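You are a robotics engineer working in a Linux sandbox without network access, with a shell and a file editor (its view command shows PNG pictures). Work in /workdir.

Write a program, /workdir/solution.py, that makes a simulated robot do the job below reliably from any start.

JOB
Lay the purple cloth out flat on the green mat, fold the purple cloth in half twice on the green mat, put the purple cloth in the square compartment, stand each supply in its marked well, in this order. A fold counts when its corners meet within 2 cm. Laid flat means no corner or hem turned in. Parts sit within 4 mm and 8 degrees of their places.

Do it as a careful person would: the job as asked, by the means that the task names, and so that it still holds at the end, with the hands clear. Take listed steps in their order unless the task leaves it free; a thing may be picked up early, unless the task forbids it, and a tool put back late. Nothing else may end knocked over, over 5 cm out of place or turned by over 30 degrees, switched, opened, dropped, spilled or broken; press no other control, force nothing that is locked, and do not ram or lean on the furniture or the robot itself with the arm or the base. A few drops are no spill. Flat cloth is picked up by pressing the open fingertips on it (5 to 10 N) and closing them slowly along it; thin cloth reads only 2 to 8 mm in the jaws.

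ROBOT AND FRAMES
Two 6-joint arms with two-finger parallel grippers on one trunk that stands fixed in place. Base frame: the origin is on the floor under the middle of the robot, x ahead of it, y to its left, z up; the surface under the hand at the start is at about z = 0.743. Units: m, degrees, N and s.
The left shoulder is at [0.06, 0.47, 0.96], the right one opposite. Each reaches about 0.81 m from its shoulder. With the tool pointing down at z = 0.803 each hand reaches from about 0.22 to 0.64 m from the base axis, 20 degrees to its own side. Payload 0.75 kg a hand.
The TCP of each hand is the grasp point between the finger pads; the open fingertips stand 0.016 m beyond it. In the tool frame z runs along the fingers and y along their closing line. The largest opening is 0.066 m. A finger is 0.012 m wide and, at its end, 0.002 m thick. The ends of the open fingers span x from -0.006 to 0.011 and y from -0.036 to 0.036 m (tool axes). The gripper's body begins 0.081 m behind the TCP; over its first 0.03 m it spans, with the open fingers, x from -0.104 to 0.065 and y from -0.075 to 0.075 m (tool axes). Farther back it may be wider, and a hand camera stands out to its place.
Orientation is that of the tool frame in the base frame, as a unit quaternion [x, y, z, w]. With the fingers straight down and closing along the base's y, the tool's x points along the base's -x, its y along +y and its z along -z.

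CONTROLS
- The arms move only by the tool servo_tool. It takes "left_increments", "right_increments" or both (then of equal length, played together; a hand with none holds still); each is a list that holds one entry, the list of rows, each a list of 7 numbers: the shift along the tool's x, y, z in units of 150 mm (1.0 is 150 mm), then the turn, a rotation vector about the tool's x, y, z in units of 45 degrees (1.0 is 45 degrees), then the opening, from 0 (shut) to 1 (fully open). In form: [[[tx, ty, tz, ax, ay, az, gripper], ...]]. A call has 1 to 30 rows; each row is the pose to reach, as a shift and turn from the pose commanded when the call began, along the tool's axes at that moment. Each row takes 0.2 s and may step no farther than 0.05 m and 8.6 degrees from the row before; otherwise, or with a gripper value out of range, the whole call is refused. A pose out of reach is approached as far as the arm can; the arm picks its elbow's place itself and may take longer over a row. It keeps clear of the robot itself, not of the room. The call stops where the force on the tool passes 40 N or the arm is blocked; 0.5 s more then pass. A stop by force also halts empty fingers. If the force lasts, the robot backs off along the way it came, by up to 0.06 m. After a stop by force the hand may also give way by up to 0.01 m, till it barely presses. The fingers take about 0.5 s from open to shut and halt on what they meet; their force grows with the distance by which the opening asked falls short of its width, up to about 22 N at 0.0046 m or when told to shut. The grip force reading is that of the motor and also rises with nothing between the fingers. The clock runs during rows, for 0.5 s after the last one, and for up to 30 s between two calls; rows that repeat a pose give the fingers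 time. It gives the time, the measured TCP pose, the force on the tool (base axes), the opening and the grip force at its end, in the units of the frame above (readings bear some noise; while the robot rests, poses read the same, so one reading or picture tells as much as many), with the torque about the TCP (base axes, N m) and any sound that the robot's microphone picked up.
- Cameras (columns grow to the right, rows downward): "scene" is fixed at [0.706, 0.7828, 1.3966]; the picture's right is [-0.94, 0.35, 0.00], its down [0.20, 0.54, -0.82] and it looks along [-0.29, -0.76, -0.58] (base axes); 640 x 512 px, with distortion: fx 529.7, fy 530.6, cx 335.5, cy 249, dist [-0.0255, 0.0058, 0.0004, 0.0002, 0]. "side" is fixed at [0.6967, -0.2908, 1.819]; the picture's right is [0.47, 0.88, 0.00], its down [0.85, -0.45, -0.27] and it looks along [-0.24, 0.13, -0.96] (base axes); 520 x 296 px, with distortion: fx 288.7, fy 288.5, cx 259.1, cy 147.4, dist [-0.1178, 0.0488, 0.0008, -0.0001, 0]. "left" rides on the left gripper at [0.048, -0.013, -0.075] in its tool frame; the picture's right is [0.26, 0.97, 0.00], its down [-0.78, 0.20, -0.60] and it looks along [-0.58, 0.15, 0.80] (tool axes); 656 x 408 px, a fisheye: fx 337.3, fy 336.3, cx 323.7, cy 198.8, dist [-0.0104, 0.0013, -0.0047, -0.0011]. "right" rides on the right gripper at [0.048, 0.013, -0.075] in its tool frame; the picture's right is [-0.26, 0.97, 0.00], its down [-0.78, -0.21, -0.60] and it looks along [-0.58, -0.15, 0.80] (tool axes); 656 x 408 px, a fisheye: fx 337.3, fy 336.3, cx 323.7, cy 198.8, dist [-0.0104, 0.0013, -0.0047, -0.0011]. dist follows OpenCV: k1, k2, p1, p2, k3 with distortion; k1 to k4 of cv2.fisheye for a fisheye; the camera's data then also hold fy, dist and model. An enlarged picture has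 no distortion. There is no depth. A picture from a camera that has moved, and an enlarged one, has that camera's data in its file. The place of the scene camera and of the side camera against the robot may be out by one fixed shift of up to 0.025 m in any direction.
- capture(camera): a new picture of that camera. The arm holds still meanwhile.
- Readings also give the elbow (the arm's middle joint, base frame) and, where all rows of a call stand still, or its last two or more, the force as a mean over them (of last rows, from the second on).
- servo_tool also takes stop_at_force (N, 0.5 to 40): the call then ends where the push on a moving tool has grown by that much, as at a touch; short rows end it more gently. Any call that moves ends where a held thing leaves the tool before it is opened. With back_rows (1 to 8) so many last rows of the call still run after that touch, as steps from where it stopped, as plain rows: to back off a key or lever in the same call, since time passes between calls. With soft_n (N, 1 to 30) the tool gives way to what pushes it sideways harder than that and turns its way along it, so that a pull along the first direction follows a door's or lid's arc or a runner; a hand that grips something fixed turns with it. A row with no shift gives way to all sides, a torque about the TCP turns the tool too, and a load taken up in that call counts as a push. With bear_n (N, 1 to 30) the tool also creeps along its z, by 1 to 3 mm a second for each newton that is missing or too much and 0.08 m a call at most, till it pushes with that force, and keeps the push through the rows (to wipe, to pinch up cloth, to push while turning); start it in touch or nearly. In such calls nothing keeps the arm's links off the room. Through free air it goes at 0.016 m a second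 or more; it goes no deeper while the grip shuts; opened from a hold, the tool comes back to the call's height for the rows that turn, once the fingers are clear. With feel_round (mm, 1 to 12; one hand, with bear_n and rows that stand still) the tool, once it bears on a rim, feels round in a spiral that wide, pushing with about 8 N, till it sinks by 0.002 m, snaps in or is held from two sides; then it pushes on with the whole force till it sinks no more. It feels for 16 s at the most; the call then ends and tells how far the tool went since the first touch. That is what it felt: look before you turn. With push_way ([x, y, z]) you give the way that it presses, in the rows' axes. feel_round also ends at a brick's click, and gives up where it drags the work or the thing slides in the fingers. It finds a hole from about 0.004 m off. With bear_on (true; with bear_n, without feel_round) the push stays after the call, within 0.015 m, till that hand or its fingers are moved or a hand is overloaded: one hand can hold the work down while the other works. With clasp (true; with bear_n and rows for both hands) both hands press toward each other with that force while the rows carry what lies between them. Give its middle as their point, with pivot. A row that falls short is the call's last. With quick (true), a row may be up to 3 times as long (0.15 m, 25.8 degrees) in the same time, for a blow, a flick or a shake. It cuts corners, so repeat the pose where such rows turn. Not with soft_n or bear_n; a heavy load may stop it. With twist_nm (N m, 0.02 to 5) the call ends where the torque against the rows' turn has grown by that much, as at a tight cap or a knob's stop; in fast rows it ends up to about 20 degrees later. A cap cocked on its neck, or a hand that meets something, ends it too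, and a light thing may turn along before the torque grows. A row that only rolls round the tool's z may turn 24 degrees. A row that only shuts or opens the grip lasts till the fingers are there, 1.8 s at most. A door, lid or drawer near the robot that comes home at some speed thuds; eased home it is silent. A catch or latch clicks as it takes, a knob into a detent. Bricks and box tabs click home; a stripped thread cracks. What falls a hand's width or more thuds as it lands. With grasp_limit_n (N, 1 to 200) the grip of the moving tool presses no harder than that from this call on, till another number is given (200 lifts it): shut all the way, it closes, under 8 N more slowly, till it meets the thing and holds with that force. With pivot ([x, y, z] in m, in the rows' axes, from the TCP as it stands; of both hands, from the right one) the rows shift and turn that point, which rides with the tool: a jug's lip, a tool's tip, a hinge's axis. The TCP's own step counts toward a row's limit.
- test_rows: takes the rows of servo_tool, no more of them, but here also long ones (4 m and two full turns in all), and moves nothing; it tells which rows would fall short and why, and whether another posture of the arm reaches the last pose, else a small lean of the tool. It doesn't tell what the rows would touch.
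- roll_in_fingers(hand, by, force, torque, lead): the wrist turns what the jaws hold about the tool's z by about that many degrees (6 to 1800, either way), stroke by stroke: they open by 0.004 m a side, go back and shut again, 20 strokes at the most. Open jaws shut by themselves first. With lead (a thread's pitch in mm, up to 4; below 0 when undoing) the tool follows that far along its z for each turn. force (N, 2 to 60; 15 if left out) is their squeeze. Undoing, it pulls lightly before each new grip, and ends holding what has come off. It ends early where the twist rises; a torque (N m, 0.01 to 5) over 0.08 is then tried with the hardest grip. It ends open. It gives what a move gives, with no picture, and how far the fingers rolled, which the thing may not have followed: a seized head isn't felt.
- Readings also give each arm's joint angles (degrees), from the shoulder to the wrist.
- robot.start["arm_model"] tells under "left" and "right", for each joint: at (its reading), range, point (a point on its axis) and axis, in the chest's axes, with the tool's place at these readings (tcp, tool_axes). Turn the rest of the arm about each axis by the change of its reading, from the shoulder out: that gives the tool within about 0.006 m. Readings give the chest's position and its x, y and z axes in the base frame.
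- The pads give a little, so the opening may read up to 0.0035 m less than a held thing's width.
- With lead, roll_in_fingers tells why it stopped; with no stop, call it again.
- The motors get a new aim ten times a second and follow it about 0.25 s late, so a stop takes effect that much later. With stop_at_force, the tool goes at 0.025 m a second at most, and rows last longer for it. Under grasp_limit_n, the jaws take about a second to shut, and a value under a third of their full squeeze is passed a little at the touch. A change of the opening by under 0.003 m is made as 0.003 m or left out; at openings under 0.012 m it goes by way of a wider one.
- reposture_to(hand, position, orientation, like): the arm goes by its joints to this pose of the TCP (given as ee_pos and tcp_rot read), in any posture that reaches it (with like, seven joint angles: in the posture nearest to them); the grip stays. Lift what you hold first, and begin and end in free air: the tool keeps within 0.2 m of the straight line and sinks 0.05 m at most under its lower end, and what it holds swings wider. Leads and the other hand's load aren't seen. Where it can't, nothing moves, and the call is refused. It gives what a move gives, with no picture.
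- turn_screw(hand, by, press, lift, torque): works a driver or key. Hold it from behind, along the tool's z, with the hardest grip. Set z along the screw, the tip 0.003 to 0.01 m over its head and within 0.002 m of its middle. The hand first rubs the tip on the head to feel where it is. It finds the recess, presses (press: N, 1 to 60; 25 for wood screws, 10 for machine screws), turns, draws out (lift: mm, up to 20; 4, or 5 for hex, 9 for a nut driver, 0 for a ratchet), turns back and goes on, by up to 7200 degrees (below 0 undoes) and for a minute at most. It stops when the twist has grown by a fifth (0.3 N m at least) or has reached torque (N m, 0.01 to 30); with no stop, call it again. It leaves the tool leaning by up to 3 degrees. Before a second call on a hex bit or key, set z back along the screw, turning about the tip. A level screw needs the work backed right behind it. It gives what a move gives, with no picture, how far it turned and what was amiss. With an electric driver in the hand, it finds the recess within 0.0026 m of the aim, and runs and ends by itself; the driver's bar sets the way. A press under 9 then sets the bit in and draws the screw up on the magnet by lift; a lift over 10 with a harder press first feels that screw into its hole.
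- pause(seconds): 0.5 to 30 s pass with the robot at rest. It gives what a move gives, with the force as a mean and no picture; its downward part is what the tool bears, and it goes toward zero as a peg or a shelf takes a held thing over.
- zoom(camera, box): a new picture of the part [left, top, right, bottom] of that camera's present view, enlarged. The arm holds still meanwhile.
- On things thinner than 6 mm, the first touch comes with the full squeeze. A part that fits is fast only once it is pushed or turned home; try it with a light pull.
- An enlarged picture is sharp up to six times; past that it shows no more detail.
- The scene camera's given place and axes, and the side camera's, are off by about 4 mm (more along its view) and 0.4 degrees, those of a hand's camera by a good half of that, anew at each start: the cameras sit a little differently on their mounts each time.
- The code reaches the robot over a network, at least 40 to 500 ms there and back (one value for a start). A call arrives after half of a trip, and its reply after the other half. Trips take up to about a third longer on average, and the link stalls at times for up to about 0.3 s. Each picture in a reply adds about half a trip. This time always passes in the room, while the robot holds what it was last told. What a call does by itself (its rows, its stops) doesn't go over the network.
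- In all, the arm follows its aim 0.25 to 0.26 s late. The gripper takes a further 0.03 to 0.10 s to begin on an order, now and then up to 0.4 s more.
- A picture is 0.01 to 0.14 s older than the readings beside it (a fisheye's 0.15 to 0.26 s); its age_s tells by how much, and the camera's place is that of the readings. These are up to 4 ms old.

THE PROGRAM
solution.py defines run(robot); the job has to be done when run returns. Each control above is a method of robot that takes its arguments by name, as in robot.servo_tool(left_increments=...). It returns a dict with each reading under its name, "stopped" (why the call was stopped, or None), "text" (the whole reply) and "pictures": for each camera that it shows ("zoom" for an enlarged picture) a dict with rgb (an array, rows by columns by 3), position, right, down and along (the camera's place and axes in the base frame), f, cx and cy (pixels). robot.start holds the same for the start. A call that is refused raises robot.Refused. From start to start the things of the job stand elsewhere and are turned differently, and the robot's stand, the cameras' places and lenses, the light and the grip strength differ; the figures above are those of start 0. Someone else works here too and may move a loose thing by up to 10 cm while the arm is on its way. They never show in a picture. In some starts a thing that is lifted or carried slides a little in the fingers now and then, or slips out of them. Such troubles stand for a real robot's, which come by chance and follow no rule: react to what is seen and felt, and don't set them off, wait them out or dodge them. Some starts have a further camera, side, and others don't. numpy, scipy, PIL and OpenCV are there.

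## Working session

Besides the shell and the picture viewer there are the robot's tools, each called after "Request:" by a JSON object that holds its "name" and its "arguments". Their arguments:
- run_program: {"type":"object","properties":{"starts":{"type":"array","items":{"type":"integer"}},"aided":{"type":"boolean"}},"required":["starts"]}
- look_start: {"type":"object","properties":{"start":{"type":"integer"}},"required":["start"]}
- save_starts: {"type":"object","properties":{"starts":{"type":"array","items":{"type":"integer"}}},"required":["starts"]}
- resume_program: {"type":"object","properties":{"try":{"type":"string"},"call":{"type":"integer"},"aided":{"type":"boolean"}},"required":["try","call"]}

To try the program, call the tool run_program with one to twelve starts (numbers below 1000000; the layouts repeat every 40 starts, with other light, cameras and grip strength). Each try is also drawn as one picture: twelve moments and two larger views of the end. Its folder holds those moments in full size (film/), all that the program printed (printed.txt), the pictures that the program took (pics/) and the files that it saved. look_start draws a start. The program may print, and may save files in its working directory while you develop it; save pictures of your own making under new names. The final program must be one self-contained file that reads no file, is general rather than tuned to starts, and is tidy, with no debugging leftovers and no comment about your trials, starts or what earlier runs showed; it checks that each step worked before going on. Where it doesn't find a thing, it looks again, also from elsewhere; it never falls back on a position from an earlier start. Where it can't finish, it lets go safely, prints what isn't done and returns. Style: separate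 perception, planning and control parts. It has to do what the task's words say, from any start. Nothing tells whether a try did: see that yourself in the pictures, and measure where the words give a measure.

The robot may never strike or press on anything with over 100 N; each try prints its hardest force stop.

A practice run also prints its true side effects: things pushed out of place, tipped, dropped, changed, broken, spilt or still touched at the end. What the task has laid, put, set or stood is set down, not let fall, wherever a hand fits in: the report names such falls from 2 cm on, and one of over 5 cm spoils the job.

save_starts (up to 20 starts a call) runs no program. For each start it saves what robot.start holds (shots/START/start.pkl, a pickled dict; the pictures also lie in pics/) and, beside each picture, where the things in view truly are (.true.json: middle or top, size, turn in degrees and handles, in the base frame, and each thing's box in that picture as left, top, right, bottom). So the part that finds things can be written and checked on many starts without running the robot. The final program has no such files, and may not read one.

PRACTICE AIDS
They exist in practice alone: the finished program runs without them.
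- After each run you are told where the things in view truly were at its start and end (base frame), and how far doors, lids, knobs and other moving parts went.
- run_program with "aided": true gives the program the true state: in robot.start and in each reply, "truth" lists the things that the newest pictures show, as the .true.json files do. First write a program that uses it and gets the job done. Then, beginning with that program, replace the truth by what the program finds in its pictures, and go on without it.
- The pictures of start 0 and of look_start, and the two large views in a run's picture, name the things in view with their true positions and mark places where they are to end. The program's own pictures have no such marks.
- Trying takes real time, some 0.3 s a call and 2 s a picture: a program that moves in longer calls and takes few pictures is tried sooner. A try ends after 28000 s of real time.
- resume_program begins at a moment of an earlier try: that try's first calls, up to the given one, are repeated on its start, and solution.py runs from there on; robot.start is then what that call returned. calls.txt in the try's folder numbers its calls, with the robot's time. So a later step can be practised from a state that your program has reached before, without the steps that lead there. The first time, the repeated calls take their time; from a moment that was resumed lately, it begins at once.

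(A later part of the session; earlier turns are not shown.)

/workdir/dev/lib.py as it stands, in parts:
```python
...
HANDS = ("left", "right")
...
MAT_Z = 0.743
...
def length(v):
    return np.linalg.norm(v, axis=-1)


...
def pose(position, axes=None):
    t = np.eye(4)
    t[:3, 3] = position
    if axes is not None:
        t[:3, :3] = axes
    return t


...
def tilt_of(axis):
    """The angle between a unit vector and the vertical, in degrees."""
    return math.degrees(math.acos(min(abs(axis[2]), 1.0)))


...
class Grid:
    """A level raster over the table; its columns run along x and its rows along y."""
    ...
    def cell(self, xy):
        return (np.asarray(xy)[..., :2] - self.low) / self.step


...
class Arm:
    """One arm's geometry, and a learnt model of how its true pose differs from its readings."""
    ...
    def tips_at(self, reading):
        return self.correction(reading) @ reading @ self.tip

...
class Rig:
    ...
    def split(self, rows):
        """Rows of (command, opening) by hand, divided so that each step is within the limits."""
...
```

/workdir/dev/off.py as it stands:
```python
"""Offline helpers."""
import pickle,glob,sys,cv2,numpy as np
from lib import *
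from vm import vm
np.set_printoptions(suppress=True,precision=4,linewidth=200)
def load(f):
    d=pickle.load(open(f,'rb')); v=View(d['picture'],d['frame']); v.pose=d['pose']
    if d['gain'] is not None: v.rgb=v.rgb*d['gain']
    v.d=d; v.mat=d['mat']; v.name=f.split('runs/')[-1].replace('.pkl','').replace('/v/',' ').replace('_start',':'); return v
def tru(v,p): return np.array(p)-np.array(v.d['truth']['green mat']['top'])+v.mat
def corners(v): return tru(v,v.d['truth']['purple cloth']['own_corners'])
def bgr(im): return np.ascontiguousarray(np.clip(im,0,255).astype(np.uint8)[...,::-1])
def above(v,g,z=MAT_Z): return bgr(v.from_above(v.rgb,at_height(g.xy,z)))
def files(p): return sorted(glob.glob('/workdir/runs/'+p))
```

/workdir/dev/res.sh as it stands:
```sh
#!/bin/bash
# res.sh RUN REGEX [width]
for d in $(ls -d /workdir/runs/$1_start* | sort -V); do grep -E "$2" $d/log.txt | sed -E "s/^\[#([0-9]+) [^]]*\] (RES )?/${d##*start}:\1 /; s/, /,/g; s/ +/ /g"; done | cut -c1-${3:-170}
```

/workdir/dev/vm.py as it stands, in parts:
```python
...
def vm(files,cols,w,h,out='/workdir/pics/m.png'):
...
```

```bash
cd /workdir/dev; cat vm.py; ls /workdir/runs/029_start0/ /workdir/runs/029_start0/pics | tr '\n' ' ' | cut -c1-1500; ls /workdir/runs/029_start0/v | awk -F_ '$1>=240 && $1<=315' | tr '\n' ' '; python3 - <<'P'
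import pickle,numpy as np
for s,a,b in ((0,283,312),(2,379,404),(15,385,410)):
    L=pickle.load(open('/workdir/runs/029_start%d/log.pkl'%s,'rb'))
    for n,name,kw,r in L:
        if a<=n<=b:
            c=[t for t in r.get('truth',[]) if 'cloth' in t['name']]
            if c: print(s,n,name,kw.get('camera'),(np.array(c[0]['own_corners'])*1000-[0,0,743]).round().astype(int).tolist(),round(c[0]['top_z']*1000-743))
P
```

```text
import pickle,glob,sys,cv2,numpy as np
def vm(files,cols,w,h,out='/workdir/pics/m.png'):
    tiles=[]
    for f in files:
        if isinstance(f,str):
            im=np.asarray(pickle.load(open(f,'rb'))['picture']['rgb']).astype(np.uint8)[...,::-1] if f.endswith('pkl') else cv2.imread(f); name=f.split('runs/')[-1].replace('.pkl','').replace('/v/',' ')
        else: name,im=f
        s=min(w/im.shape[1],h/im.shape[0]); im=cv2.resize(np.ascontiguousarray(im),None,fx=s,fy=s,interpolation=cv2.INTER_AREA if s<1 else cv2.INTER_CUBIC)
        t=np.zeros((h,w,3),np.uint8); t[:im.shape[0],:im.shape[1]]=im[:h,:w]; cv2.putText(t,name,(3,14),0,0.45,(0,255,255),1); tiles.append(t)
    while len(tiles)%cols: tiles.append(np.zeros((h,w,3),np.uint8))
    cv2.imwrite(out,np.vstack([np.hstack(tiles[i:i+cols]) for i in range(0,len(tiles),cols)]))
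if __name__=='__main__': vm(sys.argv[4:],*map(int,sys.argv[1:4]))
/workdir/runs/029_start0/: calls.txt ck_F1.pkl ck_F2.pkl ck_box.pkl ck_cal.pkl ck_flat.pkl d_022_heap.png d_039_heap.png d_056_skew.png d_075_trail.png d_093_trail.png d_109_trail.png d_125_skew.png d_142_skew.png d_161_hem.png d_182_hem.png d_201_smooth0.png d_208_smooth1.png d_218_flat.png d_234_curled.png d_268_F1.png d_281_nip2.png d_314_F2.png d_337_nip4.png d_351_box.png film film.png log.pkl log.txt pics printed.txt solution.py v  /workdir/runs/029_start0/pics: 000_left.json 000_left.png 000_right.json 000_right.png 000_scene.json 000_scene.png 000_side.json 000_side.png 002_scene.json 002_scene.png 003_zoom.json 003_zoom.png 004_zoom.json 004_zoom.png 006_left.json 006_left.png 007_right.json 007_right.png 010_left.json 010_left.png 011_right.json 011_right.png 013_left.json 013_left.png 014_right.json 014_right.png 017_left.json 017_left.png 018_right.json 018_right.png 020_left.json 020_left.png 021_right.json 021_right.png 024_zoom.json 024_zoom.png 025_zoom.json 025_zoom.png 027_left.json 027_left.png 044_zoom.json 044_zoom.png 045_zoom.json 045_zoom.png 048_left.json 048_left.png 066_zoom.json 066_zoom.png 067_zoom.json 067_zoom.png 070_left.json 070_left.png 071_right.json 071_right.png 090_zoom.json 090_zoom.png 091_zoom.json 091_zoom.png 094_left.json 094_left.png 112_zoom.json 112_zoom.png 113_zoom.json 113_zoom.png 115_right.json 115_right.png 131_zoom.json 131_zoom.png 132_zoom.json 132_zoom.png 135_right.json 135_right.png 150_zoom.json 150_zoom.png 151_zo
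247_left.pkl 248_right.pkl 250_left.pkl 251_right.pkl 267_scene.pkl 268_side.pkl 270_left.pkl 271_right.pkl 281_right.pkl 283_left.pkl 284_right.pkl 286_left.pkl 287_right.pkl 313_scene.pkl 314_side.pkl 315_scene.pkl 0 283 capture left [[541, -35, 4], [507, -127, 91], [506, -126, 95], [532, -40, 11]] 97
0 284 capture right [[541, -35, 4], [507, -127, 91], [506, -126, 95], [532, -40, 11]] 97
0 285 servo_tool None [[541, -35, 4], [525, -73, 46], [524, -73, 51], [532, -39, 11]] 51
0 286 capture left [[541, -35, 4], [525, -74, 45], [524, -73, 50], [532, -39, 11]] 50
0 287 capture right [[541, -35, 4], [525, -74, 45], [524, -73, 50], [532, -39, 11]] 50
0 288 servo_tool None [[542, -35, 1], [533, -48, 21], [531, -48, 27], [534, -38, 3]] 34
0 289 capture side [[542, -35, 1], [533, -48, 21], [531, -48, 27], [534, -38, 3]] 34
0 290 servo_tool None [[542, -35, 3], [530, -47, 20], [532, -46, 28], [534, -38, 4]] 35
0 291 servo_tool None [[542, -35, 4], [542, -27, 10], [543, -7, 4], [534, -38, 4]] 30
0 292 servo_tool None [[542, -35, 3], [542, -27, 10], [543, -7, 4], [534, -38, 4]] 30
0 293 reposture_to None [[542, -35, 3], [542, -27, 10], [543, -7, 4], [534, -38, 4]] 30
0 294 reposture_to None [[542, -35, 3], [542, -27, 10], [543, -7, 4], [534, -38, 4]] 30
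0 295 capture side [[542, -35, 3], [542, -27, 10], [543, -7, 4], [534, -38, 4]] 30
0 296 servo_tool None [[542, -35, 3], [543, -27, 10], [542, -7, 4], [534, -38, 4]] 30
0 297 servo_tool None [[541, -35, 4], [541, -26, 10], [540, -6, 4], [533, -38, 4]] 30
0 298 servo_tool None [[540, -34, 4], [540, -26, 10], [539, -6, 4], [532, -37, 4]] 29
0 299 servo_tool None [[540, -34, 4], [540, -26, 10], [539, -6, 4], [532, -37, 4]] 31
0 300 servo_tool None [[540, -34, 4], [541, -26, 10], [539, -6, 4], [532, -37, 4]] 28
0 301 servo_tool None [[539, -34, 4], [540, -25, 10], [539, -5, 4], [532, -37, 4]] 30
0 302 servo_tool None [[538, -31, 3], [540, -23, 10], [538, -3, 4], [530, -33, 4]] 24
0 303 servo_tool None [[537, -30, 3], [539, -22, 11], [538, -2, 4], [530, -33, 4]] 25
0 304 servo_tool None [[539, -27, 3], [540, -18, 13], [539, 1, 4], [531, -30, 4]] 25
0 305 servo_tool None [[539, -27, 3], [540, -18, 13], [538, 1, 4], [531, -30, 4]] 25
0 306 servo_tool None [[539, -27, 3], [540, -18, 13], [538, 1, 4], [531, -30, 4]] 25
0 307 servo_tool None [[539, -27, 3], [540, -18, 13], [539, 1, 4], [531, -30, 4]] 25
0 308 servo_tool None [[539, -27, 3], [540, -18, 13], [539, 1, 4], [531, -30, 4]] 25
0 309 servo_tool None [[539, -27, 3], [540, -18, 13], [539, 1, 4], [531, -30, 4]] 25
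0 310 servo_tool None [[542, -37, 3], [548, -24, 7], [543, -8, 3], [534, -40, 3]] 24
0 311 servo_tool None [[541, -37, 2], [547, -25, 7], [543, -9, 3], [533, -40, 3]] 24
0 312 capture side [[541, -37, 2], [547, -25, 7], [543, -9, 3], [533, -40, 3]] 24
2 379 capture left [[463, -127, 81], [487, -44, 8], [487, -39, 3], [452, -125, 78]] 85
2 380 capture right [[463, -127, 81], [487, -44, 8], [487, -39, 3], [452, -125, 78]] 85
2 381 servo_tool None [[476, -80, 51], [489, -45, 7], [490, -40, 3], [465, -77, 48]] 53
2 382 capture left [[477, -80, 51], [489, -45, 7], [490, -40, 3], [466, -77, 49]] 53
2 383 capture right [[477, -80, 51], [489, -45, 7], [490, -40, 3], [466, -77, 49]] 53
2 384 servo_tool None [[486, -49, 25], [486, -38, 8], [487, -33, 3], [475, -46, 22]] 31
2 385 capture side [[486, -49, 25], [486, -38, 8], [487, -33, 3], [475, -46, 22]] 31
2 386 servo_tool None [[487, -43, 25], [488, -40, 7], [489, -36, 3], [479, -43, 24]] 30
2 387 servo_tool None [[490, -23, 7], [488, -40, 6], [489, -36, 3], [482, -30, 9]] 59
2 388 servo_tool None [[482, -13, 1], [489, -41, 6], [489, -36, 3], [476, -19, 6]] 20
2 389 capture side [[482, -13, 1], [489, -41, 6], [489, -36, 3], [476, -19, 6]] 20
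2 390 servo_tool None [[482, -13, 1], [489, -41, 6], [489, -36, 3], [476, -19, 6]] 20
2 391 servo_tool None [[482, -13, 1], [489, -41, 6], [489, -36, 3], [476, -19, 6]] 20
2 392 servo_tool None [[482, -13, 1], [489, -41, 6], [489, -36, 3], [476, -19, 6]] 20
2 393 servo_tool None [[482, -13, 1], [489, -41, 6], [489, -36, 3], [476, -19, 6]] 20
2 394 servo_tool None [[482, -13, 1], [489, -41, 6], [489, -36, 3], [476, -19, 6]] 20
2 395 servo_tool None [[482, -13, 1], [489, -41, 6], [489, -36, 3], [476, -19, 6]] 20
2 396 servo_tool None [[479, -7, 1], [486, -35, 7], [487, -32, 3], [474, -13, 6]] 20
2 397 servo_tool None [[479, -3, 1], [486, -32, 7], [487, -28, 3], [474, -10, 6]] 20
2 398 servo_tool None [[479, -3, 1], [486, -32, 6], [487, -28, 3], [474, -10, 6]] 20
2 399 servo_tool None [[479, -3, 1], [486, -32, 7], [487, -28, 3], [474, -10, 6]] 20
2 400 servo_tool None [[479, -3, 1], [486, -32, 7], [487, -28, 3], [474, -10, 6]] 20
2 401 servo_tool None [[479, -2, 1], [486, -30, 7], [487, -26, 3], [474, -9, 7]] 20
2 402 servo_tool None [[481, -5, 1], [487, -33, 5], [488, -29, 1], [477, -12, 3]] 20
2 403 servo_tool None [[480, -5, 1], [487, -33, 6], [488, -29, 3], [477, -12, 6]] 20
2 404 capture side [[480, -5, 1], [487, -33, 6], [488, -29, 3], [477, -12, 6]] 20
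15 385 capture left [[460, -129, 87], [461, -131, 88], [510, -46, 1], [504, -45, 4]] 88
15 386 capture right [[460, -129, 87], [461, -131, 88], [510, -46, 1], [504, -45, 4]] 88
15 387 servo_tool None [[496, -78, 52], [497, -80, 53], [514, -48, 1], [509, -47, 4]] 53
15 388 capture left [[496, -78, 52], [497, -80, 53], [514, -48, 1], [509, -47, 4]] 53
15 389 capture right [[497, -78, 52], [497, -80, 53], [514, -48, 1], [509, -47, 4]] 53
15 390 servo_tool None [[506, -60, 23], [506, -62, 23], [516, -42, 1], [510, -40, 4]] 27
15 391 capture side [[506, -60, 23], [506, -62, 23], [516, -42, 1], [510, -40, 4]] 27
15 392 servo_tool None [[510, -54, 25], [506, -61, 24], [518, -45, 1], [513, -44, 4]] 28
15 393 servo_tool None [[518, -39, 5], [514, -42, 14], [519, -46, 1], [513, -44, 3]] 55
15 394 servo_tool None [[447, 34, 11], [434, 26, 4], [519, -46, 1], [513, -45, 4]] 24
15 395 capture side [[447, 34, 11], [434, 26, 4], [519, -46, 1], [513, -45, 4]] 24
15 396 servo_tool None [[447, 34, 11], [434, 26, 4], [519, -46, 1], [513, -45, 4]] 24
15 397 servo_tool None [[447, 34, 11], [434, 26, 4], [519, -46, 1], [513, -45, 4]] 24
15 398 servo_tool None [[447, 34, 11], [434, 26, 4], [519, -46, 1], [513, -45, 4]] 24
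15 399 servo_tool None [[447, 34, 11], [434, 26, 4], [518, -47, 1], [513, -45, 4]] 24
15 400 servo_tool None [[447, 34, 11], [434, 26, 5], [518, -47, 1], [513, -45, 4]] 24
15 401 servo_tool None [[447, 34, 11], [434, 26, 5], [518, -47, 1], [513, -45, 4]] 24
15 402 servo_tool None [[447, 32, 10], [433, 23, 6], [514, -51, 1], [509, -49, 4]] 25
15 403 servo_tool None [[446, 34, 10], [432, 25, 5], [514, -50, 1], [508, -47, 4]] 24
15 404 servo_tool None [[446, 34, 10], [432, 25, 5], [514, -50, 1], [508, -47, 4]] 24
15 405 servo_tool None [[446, 34, 10], [432, 25, 5], [514, -50, 1], [508, -47, 4]] 24
15 406 servo_tool None [[446, 34, 10], [432, 25, 5], [514, -50, 1], [508, -47, 4]] 24
15 407 servo_tool None [[446, 34, 10], [432, 25, 5], [514, -50, 1], [508, -47, 4]] 24
15 408 servo_tool None [[446, 33, 9], [433, 23, 4], [511, -51, 1], [504, -50, 5]] 24
15 409 servo_tool None [[446, 33, 9], [433, 23, 4], [513, -56, 1], [506, -54, 4]] 24
15 410 capture side [[446, 33, 9], [433, 23, 4], [513, -56, 1], [506, -54, 4]] 24
```

```bash
cd /workdir/dev; python3 vm.py 2 640 420 ../runs/029_start0/v/267_scene.pkl ../runs/029_start0/v/313_scene.pkl ../runs/029_start0/v/283_left.pkl ../runs/029_start0/v/287_right.pkl
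```

```text
(no output)
```

View /workdir/pics/m.png

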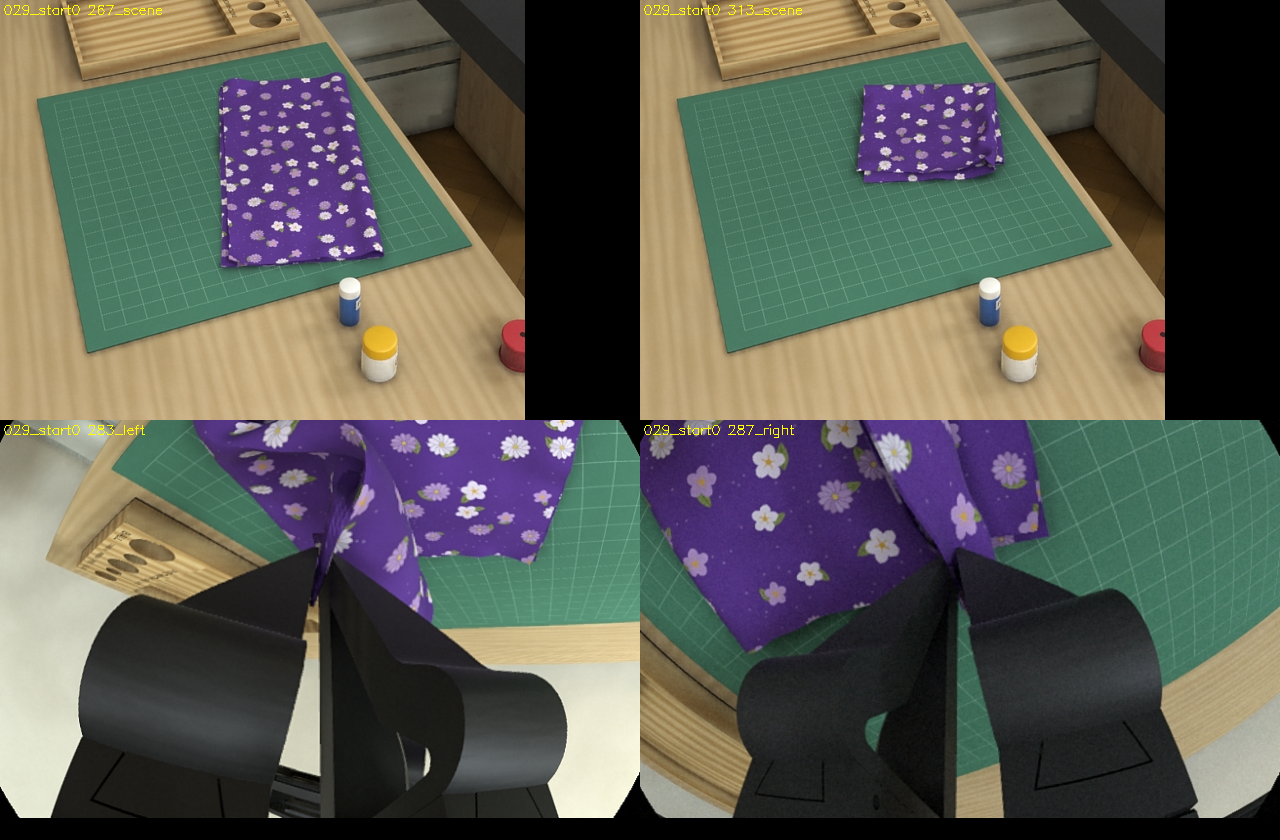

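```bash
cd /workdir/dev; python3 - <<'P'
import pickle,numpy as np,glob,re,collections
for d in sorted(glob.glob('/workdir/runs/029_start*')):
    L={n:r for n,name,kw,r in pickle.load(open(d+'/log.pkl','rb'))}
    out=[]
    for l in open(d+'/log.txt'):
        m=re.match(r'\[#(\d+).*RES (fold[12])',l)
        if m:
            c=[t for t in L[int(m.group(1))].get('truth',[]) if 'cloth' in t['name']]
            if c: out.append((m.group(2),round(c[0]['top_z']*1000-743),c[0]['lies_open']))
    print(d[-7:],out)
# corner height when a nip has just closed (before lifting)
zs=[]
for d in sorted(glob.glob('/workdir/runs/02[29]_start*')):
    L=pickle.load(open(d+'/log.pkl','rb'))
    for n,name,kw,r in L:
        for h in ('left','right'):
            rows=kw.get(h+'_increments')
            if rows and len(rows[0])==4 and rows[0][-1][6]==0 and abs(rows[0][0][6]-0.008/0.066)<1e-3:
                c=[t for t in r.get('truth',[]) if 'cloth' in t['name']]
                if c and c[0]['lies_open']>0.93:
                    cs=np.array(c[0]['own_corners']); p=np.array(r[h+'_ee_pos']); k=np.linalg.norm(cs-p,axis=1).argmin(); zs.append(round(cs[k,2]*1000-743))
print(sorted(collections.Counter(zs).items()))
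P
```

```text
_start0 [('fold1', 12, 0.51), ('fold2', 24, 0.28)]
_start1 [('fold1', 13, 0.52)]
start10 [('fold1', 15, 0.51), ('fold1', 16, 0.5)]
start13 [('fold1', 16, 0.51), ('fold1', 15, 0.5)]
start15 [('fold1', 14, 0.51), ('fold2', 24, 0.3)]
_start2 [('fold1', 10, 0.51), ('fold2', 20, 0.27)]
_start3 []
_start4 [('fold1', 11, 0.51), ('fold1', 17, 0.51), ('fold2', 21, 0.26)]
_start5 [('fold1', 17, 0.5), ('fold1', 11, 0.54), ('fold2', 25, 0.27)]
_start6 [('fold1', 9, 0.51), ('fold1', 9, 0.51)]
_start8 [('fold1', 19, 0.5), ('fold2', 23, 0.27)]
_start9 [('fold1', 21, 0.51), ('fold2', 19, 0.27)]
[(1, 24), (2, 3), (3, 5), (4, 1), (5, 5), (6, 2), (7, 1), (8, 5), (9, 2), (10, 3), (11, 5), (12, 5), (13, 6), (14, 7), (15, 4), (16, 4), (17, 3), (18, 6), (19, 1), (20, 3), (21, 7), (24, 1), (25, 5), (29, 1), (31, 1), (33, 1)]
```

```bash
cd /workdir/dev; python3 - <<'P'
from off import *
fs=[f for f in files('029_start0/v/*') if int(f.split('/')[-1][:3]) in (270,271)]+[f for f in files('029_start4/v/*left.pkl') if 225<int(f.split('/')[-1][:3])<245]+[f for f in files('029_start0/v/*right.pkl') if 322<int(f.split('/')[-1][:3])<336]
vm([(load(f).name,bgr(load(f).rgb[:230,130:530]*1.5)) for f in fs[:4]],2,640,368)
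P
```

```text
(no output)
```

View /workdir/pics/m.png

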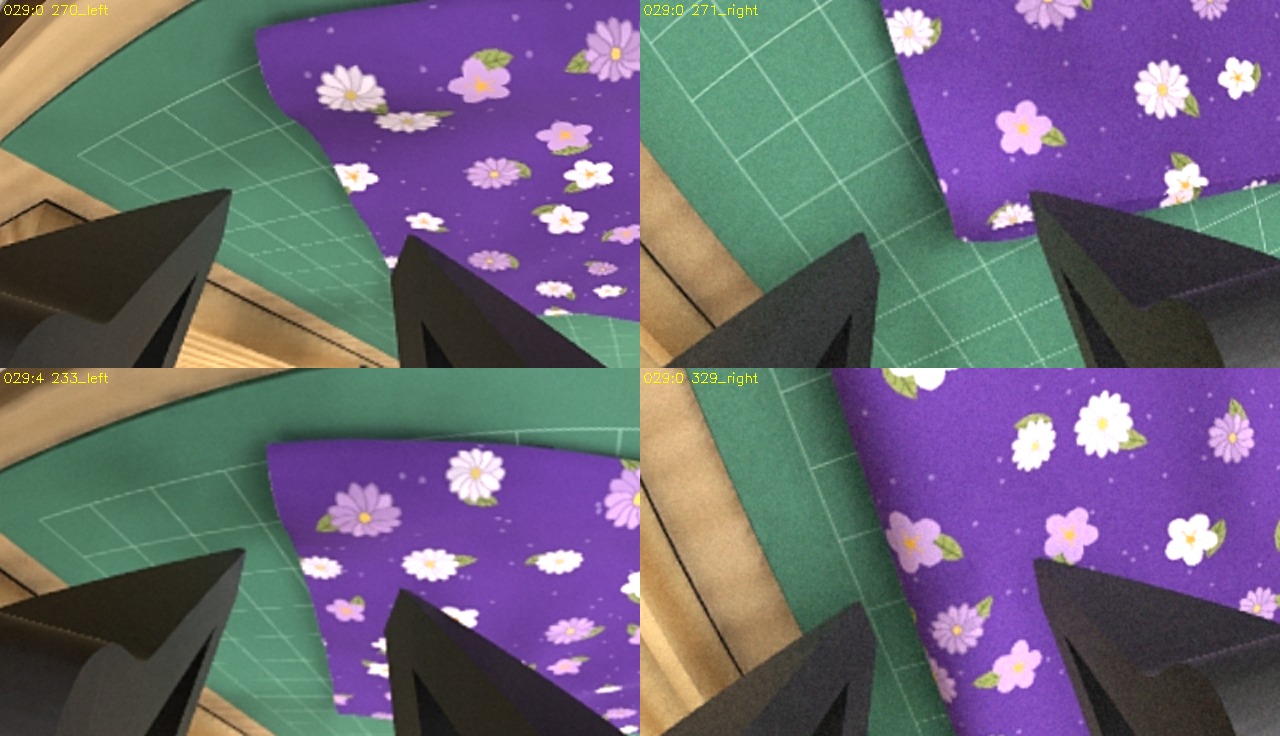

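```bash
cd /workdir/dev; python3 - <<'P'
import re,glob
for d in sorted(glob.glob('/workdir/runs/029_start*'),key=lambda s:int(s.split('start')[1])):
    out=[]
    for l in open(d+'/log.txt'):
        m=re.search(r'after (\w+): area ([\d.]+) open ([\d.]+)',l)
        if m: out.append('%s%d'%(m.group(1)[0].upper(),float(m.group(2))*100))
        m=re.search(r'smoothed (\d) (\[\[.*?\]\]) (\[.*?\]) open ([\d.]+)',l)
        if m: f=eval(m.group(2)); out.append('%s(%d,%d,%d)'%('si'[int(m.group(1))%2],max(f[0]),max(f[1]),min(eval(m.group(3)))))
        m=re.search(r'nipped (.*)',l)
        if m and '[[' not in l:
            for t in eval(m.group(1)):
                if t[1]<0.7: out.append('x%s/%d/%d'%(t[0],t[2],t[3]))
        if 'DISAGREE' in l: out.append('DIS')
        if 'CHECKPOINT flat' in l: out.append('FLAT@'+l.split()[0][2:])
        if 'SETBACK' in l and 'cloth' in l: out.append('||')
    print(d.split('start')[1],' '.join(out))
P
```

```text
0 xl/22/0 T52 S81 T28 T37 T37 xl/21/9 T36 S48 H86 H103 s(6,3,333) i(8,3,332) FLAT@218
1 T56 H72 H84 H92 s(8,16,286) i(9,12,294) s(8,11,275) xl/21/10 H87 H102 s(7,3,330) FLAT@195 || ||
2 T46 S55 H81 xl/27/3 xr/21/3 H83 H97 s(12,5,307) i(13,3,332) s(12,4,329) H95 s(12,3,329) i(13,3,333) s(5,2,333) FLAT@279 xr/19/8
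3 T48 xr/21/0 T48 S63 xl/21/0 S61 H101 s(9,5,320) i(15,7,325) s(13,8,323) xr/21/0 H102 H89 s(23,13,285) i(10,7,277) s(20,14,283) H102 s(12,5,320) i(14,11,314) s(9,5,317) i(8,5,319) s(10,4,316) xr/21/2 H100 H99 s(15,8,316) i(9,9,308) s(10,5,313) i(9,4,310) s(11,5,308) xr/22/3 H98 H99 s(15,8,311) i(12,6,313) s(12,6,310) xr/21/15 H100 H100 s(14,4,309) i(13,8,303) s(13,6,310) || T98 s(14,8,306) i(15,5,305) s(13,6,306) i(12,5,304) s(13,5,307) H99 s(12,7,304) i(11,5,307) s(11,5,298)
4 T36 S51 xr/21/0 S50 H83 xr/21/0 H87 H100 s(10,6,326) i(8,3,330) FLAT@164 xr/19/12 || T51 H101 s(6,3,328) FLAT@325 xr/19/7
5 T44 xl/21/12 xr/21/0 T44 xl/29/9 T43 S62 H102 s(6,3,332) FLAT@128 xl/19/0 || T51 H52 S90 H103 s(5,3,333) FLAT@353
6 T39 S56 xr/25/15 S56 H92 s(11,6,288) i(12,3,331) s(12,3,329) H101 s(6,4,324) i(6,3,329) FLAT@175 xr/19/8 || T51 H103 s(4,3,332) FLAT@371 ||
8 T42 H82 xr/21/0 H83 H86 H87 H102 s(5,4,328) i(6,3,336) FLAT@151
9 T45 H81 H51 T35 S56 H92 s(25,10,280) i(25,3,327) s(18,3,331) i(16,3,332) s(16,4,332) H95 s(6,3,331) FLAT@217 xr/19/3 xr/19/3 xl/19/0
10 T41 H101 s(5,3,326) FLAT@70 xr/19/0 xr/19/0 xr/19/0 || T52 H53 S87 H89 xr/21/0 H88 H92 H103 s(8,4,328) FLAT@321 xr/19/0 xr/19/0 ||
13 T30 H101 s(4,8,319) i(8,3,332) FLAT@80 xr/19/24 || T52 xr/21/0 T53 H49 S36 H39 T44 S74 H74 xl/21/0 H75 H97 s(4,5,298) i(16,21,299) s(8,22,303) H102 s(3,3,330) FLAT@421 ||
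15 T40 S57 H102 s(15,5,331) i(12,4,327) s(13,3,329) xl/22/23 H103 H91 s(6,5,288) i(5,3,290) s(6,4,286) i(4,6,290) s(5,3,282) xl/21/12 H89 H102 s(7,3,327) i(6,3,330) FLAT@301
```

```bash
cd /workdir/dev; cat > nipstat.py <<'P'
from off import *
import re
rows=[]
for d in sorted(glob.glob('/workdir/runs/%s_start*'%sys.argv[1])):
    L=pickle.load(open(d+'/log.pkl','rb')); ck=pickle.load(open(d+'/ck_cal.pkl','rb')); mat=ck['mat']; frame=ck['rig']['frame']
    arms={}
    for h in HANDS: a=Arm.__new__(Arm); a.__dict__.update(ck['arms'][h]); arms[h]=a
    tips=lambda r,h: arms[h].tips_at(frame@pose(r[h+'_ee_pos'],Rotation.from_quat(r[h+'_tcp_rot']).as_matrix()))
    T={}
    for i,(n,name,kw,r) in enumerate(L):
        for h in HANDS:
            R=kw.get(h+'_increments')
            if R and len(R[0])==4 and R[0][-1][6]==0 and abs(R[0][0][6]-0.008/0.066)<1e-3 and i+1<len(L):
                c=T['purple cloth']; cs=np.array(c['own_corners'])-T['green mat']['top']+mat; t=tips(L[i-2][3],h); w=L[i-2][3][h+'_opening']; t2=tips(L[i-1][3],h); w2=L[i-1][3][h+'_opening']
                ctr=np.array(c['centre'])-T['green mat']['top']+mat; way=t[:3,1]*np.sign(t[:3,1]@(t2[:3,3]-t[:3,3])); way2=t2[:3,1]*np.sign(t2[:3,1]@way)
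                pin=t[:3,3]+way*w/2; pin2=t2[:3,3]+way2*w2/2; k=length(cs-pin).argsort(); near=[j for j in k if length(cs[j]-pin)<0.07]
                if c['lies_open']>0.97 and len(near)==1: kind=1; j=near[0]
                elif 0.48<c['lies_open']<0.55 and len(near)==2 and h=='right' and abs(way[1])>0.9: kind=2; j=min(near,key=lambda j:cs[j,2])
                else: continue
                ok=L[i+1][3][h+'_opening']>0.0007
                if kind==2:
                    c2=[t for q in L[i+1:i+3] for t in q[3].get('truth',[]) if 'cloth' in t['name']]
                    if not c2: continue
                    ok=c2[-1]['own_corners'][j][2]>0.775
                rows.append((kind,round((pin-cs[j])@way*1000,1),d.split('start')[1],n,h[0],'OK' if ok else 'MISS',round((pin2-cs[j])@way*1000,1),'inset',round(abs(np.cross(way,pin-cs[j])[2])*1000),'z',round((cs[j,2]-MAT_Z)*1000),'tilt',round(tilt_of(t[:3,2])),'step',round(way[2]*w*1000,1),'h',round((pin[2]-MAT_Z)*1000,1),'F',round(L[i-2][3][h+'_force'][2]),round(L[i-1][3][h+'_force'][2]),'gap',round(L[i+1][3][h+'_opening']*1000,1)))
        if name=='capture' or n==0 or name=='zoom':
            for t in r.get('truth',[]): T[t['name']]=t
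for r in sorted(rows): print(*r)
P
python3 nipstat.py 029 | awk '$6=="MISS" || $1==2 || NR%4==0'; python3 nipstat.py 029 | awk '$1==1{b=int($2); n[b]++; if($6=="OK") o[b]++} END{for(b in n) print b,o[b]+0,n[b]}' | sort -n | tr '\n' ';'
```

```text
1 10.3 15 130 r OK 4.9 inset 6 z 1 tilt 12 step 0.1 h 2.6 F 8 5 gap 1.9
1 10.4 4 335 r MISS 11.9 inset 18 z 1 tilt 9 step 0.2 h 2.0 F 4 -1 gap 0.0
1 12.2 2 243 l OK 6.3 inset 4 z 1 tilt 16 step 0.5 h 3.4 F 2 2 gap 2.0
1 15.2 2 289 r MISS 17.7 inset 17 z 6 tilt 10 step 0.4 h 2.1 F 1 -2 gap 0.0
1 16.2 0 244 r OK 13.3 inset 44 z 13 tilt 1 step 0.6 h 1.0 F 10 7 gap 1.8
1 16.9 10 106 r MISS 16.8 inset 17 z 1 tilt 3 step 0.4 h 1.0 F 6 0 gap 0.0
1 17.5 4 207 r OK 14.7 inset 46 z 8 tilt 2 step 0.8 h 0.9 F 9 5 gap 1.4
1 17.6 5 163 l MISS 14.6 inset 19 z 1 tilt 1 step 0.5 h 1.2 F 10 10 gap 0.0
1 18.3 5 146 r OK 13.7 inset 19 z -1 tilt 6 step 0.7 h 1.8 F 9 4 gap 1.6
1 18.6 10 330 r MISS 19.2 inset 16 z 1 tilt 3 step 0.4 h 1.5 F 2 0 gap 0.0
1 18.6 9 236 r MISS 18.7 inset 21 z 6 tilt 4 step 0.7 h 1.8 F 2 1 gap 0.0
1 19.0 10 89 r MISS 18.5 inset 19 z 1 tilt 1 step 0.5 h 1.3 F 3 4 gap 0.0
1 19.1 10 346 r MISS 19.4 inset 17 z 1 tilt 1 step 0.6 h 1.1 F 7 4 gap 0.0
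1 19.3 8 176 l OK 16.0 inset 11 z 16 tilt 1 step 0.6 h 2.0 F 10 9 gap 1.8
1 19.7 5 388 r OK 17.3 inset 46 z 1 tilt 1 step 0.6 h 1.4 F 13 9 gap 1.9
1 19.8 6 185 r MISS 20.5 inset 18 z 1 tilt 9 step 0.4 h 2.2 F 2 0 gap 0.0
1 20.0 5 388 l OK 18.0 inset 12 z 13 tilt 1 step 0.4 h 1.0 F 12 8 gap 1.9
1 20.1 10 123 r MISS 17.4 inset 17 z 1 tilt 2 step 0.6 h 0.8 F 10 4 gap 0.0
1 20.5 13 122 l OK 15.6 inset 15 z 4 tilt 1 step 0.6 h 1.4 F 10 11 gap 1.7
1 20.6 9 252 r MISS 18.9 inset 19 z 5 tilt 4 step 0.6 h 1.5 F 5 5 gap 0.0
1 21.3 9 270 r OK 19.4 inset 18 z 6 tilt 4 step 0.9 h 1.5 F 9 3 gap 1.9
1 22.8 13 89 r MISS 19.4 inset 20 z 1 tilt 26 step 0.8 h 3.6 F 7 4 gap 0.0
1 23.9 13 429 r OK 20.6 inset 20 z 2 tilt 23 step 0.7 h 3.2 F 8 6 gap 1.7
1 25.3 15 130 l MISS 19.2 inset 17 z 3 tilt 23 step 0.1 h 3.7 F 3 6 gap 0.0
1 29.4 9 307 r OK 30.9 inset 36 z 1 tilt 9 step 0.3 h 1.7 F 4 3 gap 1.9
2 -13.2 4 403 r MISS -13.1 inset 16 z 1 tilt 8 step -1.0 h 1.3 F 6 4 gap 1.8
2 -4.6 2 355 r MISS -6.5 inset 13 z 8 tilt 8 step -1.6 h 1.5 F 7 1 gap 1.6
2 6.8 5 217 r MISS 5.4 inset 7 z 2 tilt 2 step 1.5 h 2.0 F 11 15 gap 1.9
2 8.5 2 65 r OK 5.1 inset 16 z 1 tilt 33 step 0.3 h 4.3 F 9 9 gap 2.0
2 9.1 1 267 r MISS 9.9 inset 18 z 1 tilt 3 step 1.6 h 2.0 F 11 12 gap 2.2
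2 13.9 4 242 r MISS 14.9 inset 22 z 1 tilt 3 step 1.5 h 1.9 F 11 14 gap 1.6
2 13.9 4 279 r MISS 14.5 inset 19 z 1 tilt 3 step 1.7 h 2.0 F 9 8 gap 1.7
2 16.3 6 523 r MISS 16.2 inset 14 z 2 tilt 3 step 1.7 h 2.2 F 12 15 gap 1.9
2 16.4 1 285 r OK 15.4 inset 17 z 1 tilt 3 step 1.6 h 2.0 F 11 10 gap 2.7
2 17.2 6 505 r MISS 17.6 inset 12 z 4 tilt 3 step 1.6 h 2.2 F 9 16 gap 1.9
2 17.6 15 381 r OK 18.6 inset 11 z 1 tilt 3 step 1.5 h 2.1 F 7 17 gap 2.3
2 17.9 5 422 r OK 18.1 inset 10 z 1 tilt 2 step 1.4 h 1.4 F 12 9 gap 1.6
2 17.9 8 210 r MISS 17.3 inset 17 z 1 tilt 3 step 1.6 h 2.0 F 8 11 gap 1.8
2 18.2 6 485 r MISS 18.4 inset 10 z 4 tilt 8 step 1.0 h 2.8 F 2 2 gap 1.9
2 18.4 6 441 r MISS 19.6 inset 15 z 3 tilt 3 step 1.6 h 2.4 F 6 14 gap 2.5
2 19.4 5 255 r OK 18.7 inset 12 z 1 tilt 3 step 1.6 h 1.9 F 9 12 gap 1.9
2 19.5 4 261 r MISS 18.5 inset 19 z 1 tilt 2 step 1.5 h 1.7 F 13 11 gap 1.7
2 19.9 6 293 r MISS 20.9 inset 15 z 1 tilt 3 step 1.5 h 2.4 F 8 14 gap 1.9
2 19.9 6 330 r MISS 21.2 inset 12 z 2 tilt 3 step 1.7 h 2.4 F 6 13 gap 2.3
2 20.3 8 249 r OK 18.8 inset 8 z 5 tilt 3 step 1.6 h 2.2 F 6 9 gap 2.9
2 20.4 2 375 r OK 19.9 inset 11 z 7 tilt 3 step 1.5 h 1.9 F 10 10 gap 2.4
2 20.5 6 463 r MISS 21.5 inset 11 z 3 tilt 8 step 1.0 h 2.7 F 4 3 gap 1.9
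2 20.6 6 274 r MISS 21.1 inset 12 z 2 tilt 3 step 1.7 h 2.2 F 10 13 gap 1.9
2 20.8 4 441 r OK 21.3 inset 9 z 2 tilt 8 step 1.0 h 2.1 F 5 3 gap 2.4
2 21.0 15 361 r MISS 20.4 inset 15 z 1 tilt 3 step 1.6 h 1.9 F 8 16 gap 2.3
2 21.7 4 422 r MISS 22.2 inset 15 z 1 tilt 3 step 1.6 h 1.5 F 11 14 gap 1.9
2 21.7 6 311 r MISS 22.7 inset 17 z 2 tilt 3 step 1.5 h 2.3 F 9 13 gap 1.9
2 21.7 8 229 r MISS 23.7 inset 13 z 4 tilt 8 step 0.8 h 2.4 F 6 -1 gap 1.8
2 21.9 0 279 r OK 21.5 inset 15 z 1 tilt 8 step 1.2 h 2.5 F 3 5 gap 1.8
2 21.9 6 253 r MISS 22.1 inset 12 z 1 tilt 8 step 1.0 h 2.5 F 4 4 gap 2.1
2 22.3 5 236 r OK 23.0 inset 9 z 1 tilt 8 step 1.0 h 2.3 F 6 1 gap 1.9
2 22.5 9 347 r OK 20.9 inset 11 z 5 tilt 8 step 1.1 h 1.9 F 7 4 gap 2.6
-11 1 1;1 1 1;9 1 1;10 2 3;11 1 1;12 2 2;13 1 1;14 1 1;15 1 2;16 4 5;17 3 4;18 5 7;19 11 14;20 4 6;21 4 4;22 2 3;23 4 4;24 1 1;25 1 2;29 1 1;33 1 1;
```

```bash
cd /workdir/dev; python3 - <<'P'
from off import *
def show(s,a,b,h='right'):
    d='/workdir/runs/029_start%d'%s
    L=pickle.load(open(d+'/log.pkl','rb')); ck=pickle.load(open(d+'/ck_cal.pkl','rb')); frame=ck['rig']['frame']
    arm=Arm.__new__(Arm); arm.__dict__.update(ck['arms'][h])
    for n,name,kw,r in L[a:b+1]:
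        if name=='servo_tool' and h+'_increments' in kw:
            t=arm.tips_at(frame@pose(r[h+'_ee_pos'],Rotation.from_quat(r[h+'_tcp_rot']).as_matrix())); R=np.array(kw[h+'_increments'][0])
            print(s,n,len(R),(R[-1,:3]*150).round(1),'tips',((t[:3,3]-[0,0,MAT_Z])*1000).round(1),'F',r[h+'_force'],r[h+'_opening'])
show(10,322,330); show(10,82,89); show(4,327,335); show(5,380,388); show(0,257,265,'left')
P
./res.sh 029 "first force" | python3 -c "
import sys,re,numpy as np
z=[float(m.split(',')[2]) for l in sys.stdin for m in re.findall(r'array\(\[(.*?)\]',l)]
print(np.percentile(z,[1,5,25,50,75,95,99]))"; ./res.sh 029 "  force" 300| python3 -c "
import sys,re,numpy as np
z=[float(m.split(',')[2]) for l in sys.stdin for m in re.findall(r'array\(\[(.*?)\]',l)]
print(np.percentile(z,[1,5,25,50,75,95,99]))"
```

```text
10 322 14 [-229.2  345.   203.2] tips [ 586.8 -183.8   31.7] F [2.0, 0.5, -0.4] 0.0267
10 324 3 [-0.5  0.  20.7] tips [ 588.3 -184.2   10.6] F [5.7, 3.0, -0.6] 0.0267
10 325 2 [ 4.8 -2.2 21. ] tips [ 588.7 -182.9    4.6] F [2.7, 1.2, 1.4] 0.0267
10 326 1 [ 0.3 -0.5  2.7] tips [ 588.4 -183.     3.3] F [1.7, 1.2, 1.5] 0.0267
10 327 1 [1.1 0.1 2.9] tips [ 588.4 -183.     0.7] F [3.6, 1.2, 4.7] 0.0267
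10 328 6 [0.  8.9 0.6] tips [ 589.8 -175.6    1.3] F [1.8, 0.5, 1.6] 0.0084
10 329 1 [-1.3  3.2 -4.1] tips [ 589.8 -175.     1.5] F [-5.2, -2.8, 0.2] 0.0084
10 330 4 [-3.5  5.3 -6.9] tips [ 595.  -168.4   15.8] F [-8.1, -5.8, -0.4] 0.0
10 83 3 [ 0.5  2.6 21.1] tips [ 574.9 -170.8   14.2] F [-0.4, -0.2, -0.2] 0.027
10 84 3 [ 0.8 -0.   1.5] tips [ 572.5 -171.2    7.5] F [3.6, 1.9, -1.4] 0.027
10 85 2 [ 4.1 -2.  19.5] tips [ 573.6 -171.9    1.6] F [-5.4, -3.5, 1.5] 0.027
10 86 1 [ 4.  -3.1  4.9] tips [ 573.  -172.2    0.7] F [7.9, 4.6, 8.5] 0.027
10 87 1 [-3.1  3.  -2.4] tips [ 572.9 -172.2    1.1] F [-8.8, -4.9, 2.8] 0.027
10 88 6 [-0.   8.9  0.5] tips [ 573.9 -163.5    1.1] F [-7.9, -5.4, 4.1] 0.0087
10 89 4 [-3.5  5.1 -6.7] tips [ 575.2 -159.1    4.7] F [-8.9, -5.9, 1.6] 0.0
4 328 3 [ 1.4  4.1 16.3] tips [ 594.4 -186.9   15.6] F [-7.5, -4.4, 0.5] 0.0274
4 329 3 [ 0.5 -0.9  2.5] tips [ 594.5 -187.2   14.3] F [-8.7, -5.2, -0.1] 0.0274
4 330 2 [ 8.  -2.4 23.1] tips [ 594.8 -186.4    1.5] F [6.8, 3.9, 10.7] 0.0274
4 331 1 [-4.1  2.7 -3.4] tips [ 595.  -186.5    2. ] F [-10.5, -5.3, 1.9] 0.0275
4 332 1 [ 4.5 -5.3  5.5] tips [ 595.2 -186.4    1.5] F [8.3, 5.1, 9.0] 0.0275
4 333 6 [0.  9.  0.2] tips [ 596.8 -183.     1.8] F [4.3, 1.9, 4.1] 0.005
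4 334 1 [ 0.5  4.2 -3.3] tips [ 595.7 -182.8    2.3] F [2.3, 1.4, -0.7] 0.0076
4 335 4 [-4.8  5.  -7. ] tips [ 601.  -175.7   18.7] F [-10.6, -6.0, 1.1] 0.0
5 382 3 [-2.4 -0.5 22.6] tips [ 281.1 -143.6   12.2] F [0.1, 0.2, -0.9] 0.0269
5 383 3 [1.  0.4 0.2] tips [ 280.9 -144.6   11.9] F [-0.2, 0.2, -0.8] 0.0269
5 384 2 [ 4.6  4.8 21.2] tips [ 281.5 -144.6    1.2] F [-0.6, -0.3, 8.1] 0.0266
5 386 1 [-1.1 -0.3 -1.6] tips [ 281.5 -144.7    1.1] F [-1.7, -3.0, 13.1] 0.0266
5 387 6 [ 0.6 -9.   0.2] tips [ 287.7 -145.3    1.4] F [-2.9, -2.8, 9.3] 0.0093
5 388 4 [-1.8 -5.  -3.2] tips [ 291.6 -144.6    2.1] F [-2.9, -3.4, 3.0] 0.0019
0 258 17 [-173.6 -388.7  236. ] tips [538.3 135.2  12.9] F [-5.3, 3.0, 0.4] 0.0038
0 259 3 [-1.8 -1.   0.3] tips [537.4 133.6  11.2] F [1.9, -1.3, -0.8] 0.0038
0 260 3 [-1.  -0.3 -1.1] tips [536.5 132.3  11.2] F [3.6, -2.3, -0.1] 0.0038
0 261 2 [ 9.5 -4.9 20.8] tips [537.4 133.2   4.6] F [-2.4, 1.7, 2.4] 0.0
0 262 1 [ 2.6 -2.5  3. ] tips [538.6 133.    3.3] F [7.2, -4.1, 8.8] 0.001
0 263 1 [-2.   4.8 -3.1] tips [538.5 133.1   3.9] F [-7.1, 4.7, 3.1] 0.0018
0 264 7 [-0.1 24.7  0.7] tips [561.7 131.7   4.5] F [-9.0, 4.6, 4.1] 0.053
0 265 17 [ 293.2 -208.7 -354. ] tips [355.6 510.3 259.4] F [4.3, -0.4, 1.5] 0.053
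[ 0.1  0.7  2.1  6.5 10.6 16.4 18.8]
[ 0.9  1.9  6.1  8.5 10.2 12.7 14.8]
```

```bash
cd /workdir/dev; python3 - <<'P'
from off import *
import re
tiles=[]
for s,picks in ((3,(0,2,6,11,16,19,22)),(2,(1,4)),(9,(1,4)),(6,(2,)),(15,(2,5)),(13,(3,4))):
    ns=[int(re.match(r'\[#(\d+)',l).group(1)) for l in open('/workdir/runs/029_start%d/log.txt'%s) if 'smoothed' in l]
    for k in picks:
        v=load('/workdir/runs/029_start%d/v/%03d_scene.pkl'%(s,ns[k]-1)); cs=corners(v); g=Grid(cs.mean(0),0.19,0.0012); im=np.clip(above(v,g)*1.4,0,255).astype(np.uint8)
        for c in cs:
            p=tuple(int(x) for x in g.cell(c)); cv2.circle(im,p,2,(0,0,255),-1); cv2.putText(im,'%d'%round((c[2]-MAT_Z)*1000),(p[0]+(8 if p[0]<150 else -25),p[1]+(18 if p[1]<150 else -8)),0,0.45,(0,255,255),2)
        tiles.append(('%d:%d %d'%(s,k,ns[k]),im))
vm(tiles,4,318,318)
P
```

```text
(no output)
```

View /workdir/pics/m.png

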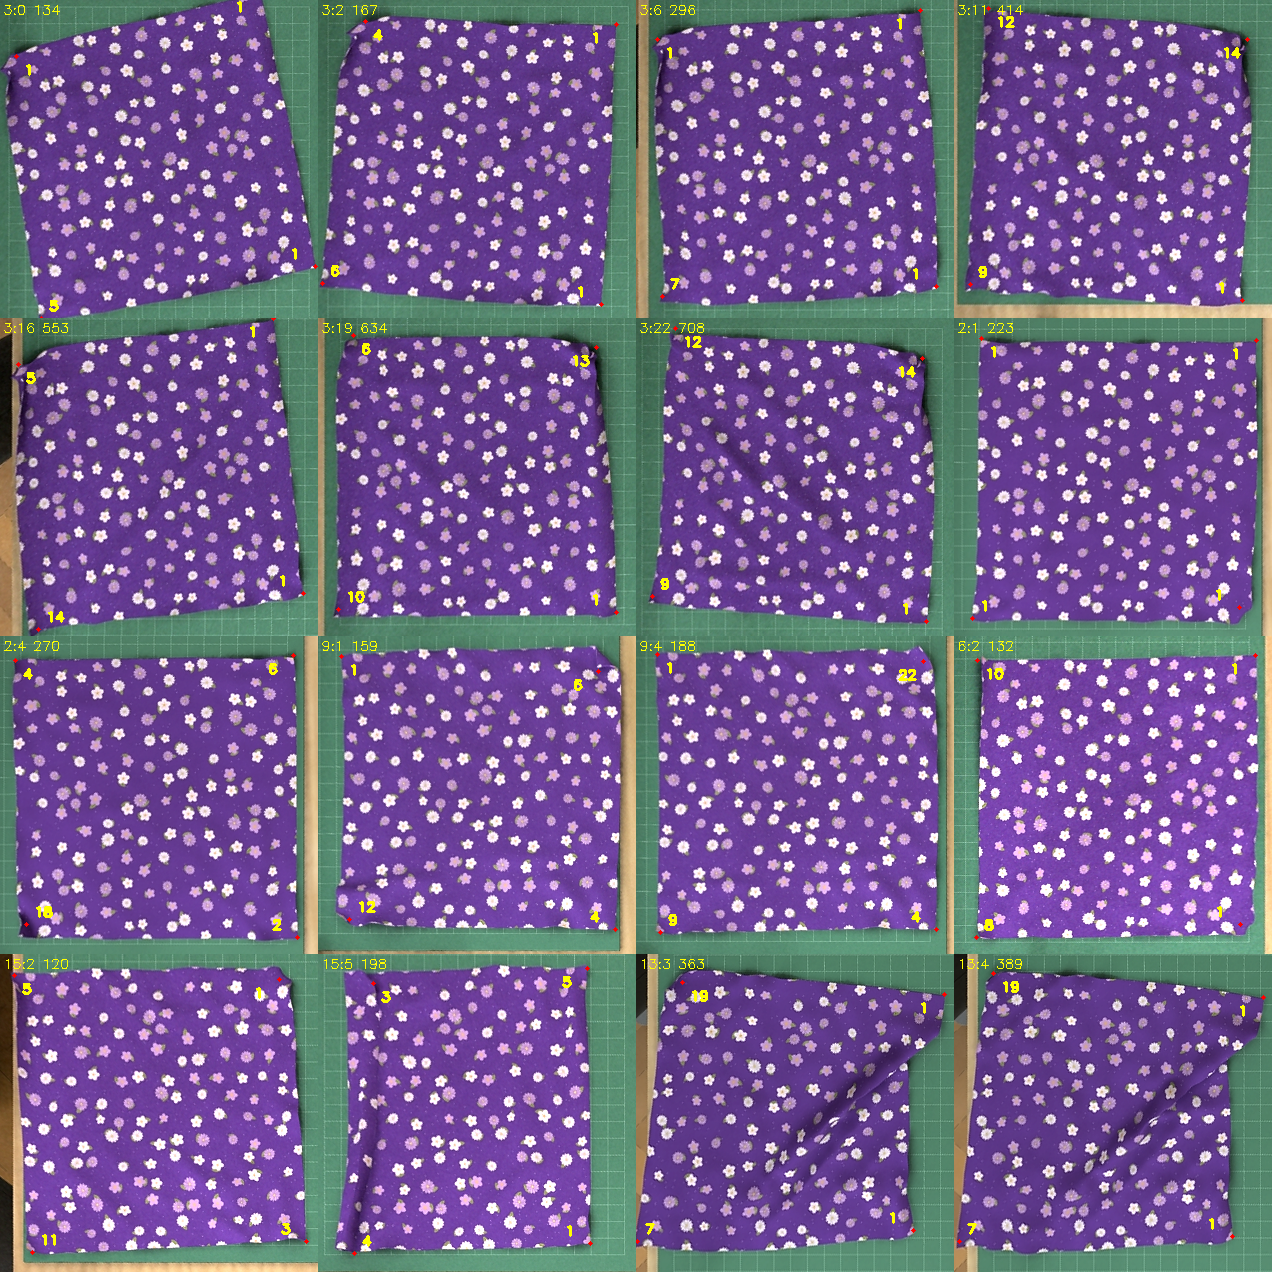

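```bash
cd /workdir/runs; python3 ../dev/vm.py 5 256 256 $(ls 029_start8/d_*hem.png | sed -n '2p;4,6p') $(ls 029_start10/d_*hem.png | sed -n '3,4p;6,7p') $(ls 029_start1/d_*hem.png | sed -n '2,3p;6p') $(ls 029_start2/d_*hem.png | sed -n '3,4p') $(ls 029_start4/d_*hem.png | sed -n '3,4p') $(ls 029_start9/d_*hem.png | sed -n '2p') 029_start0/d_075_trail.png 029_start0/d_093_trail.png 029_start0/d_109_trail.png $(ls 029_start13/d_*hem.png | sed -n '8p'); ls 029_start8/d_*hem.png | wc -l
```

```text
5
```

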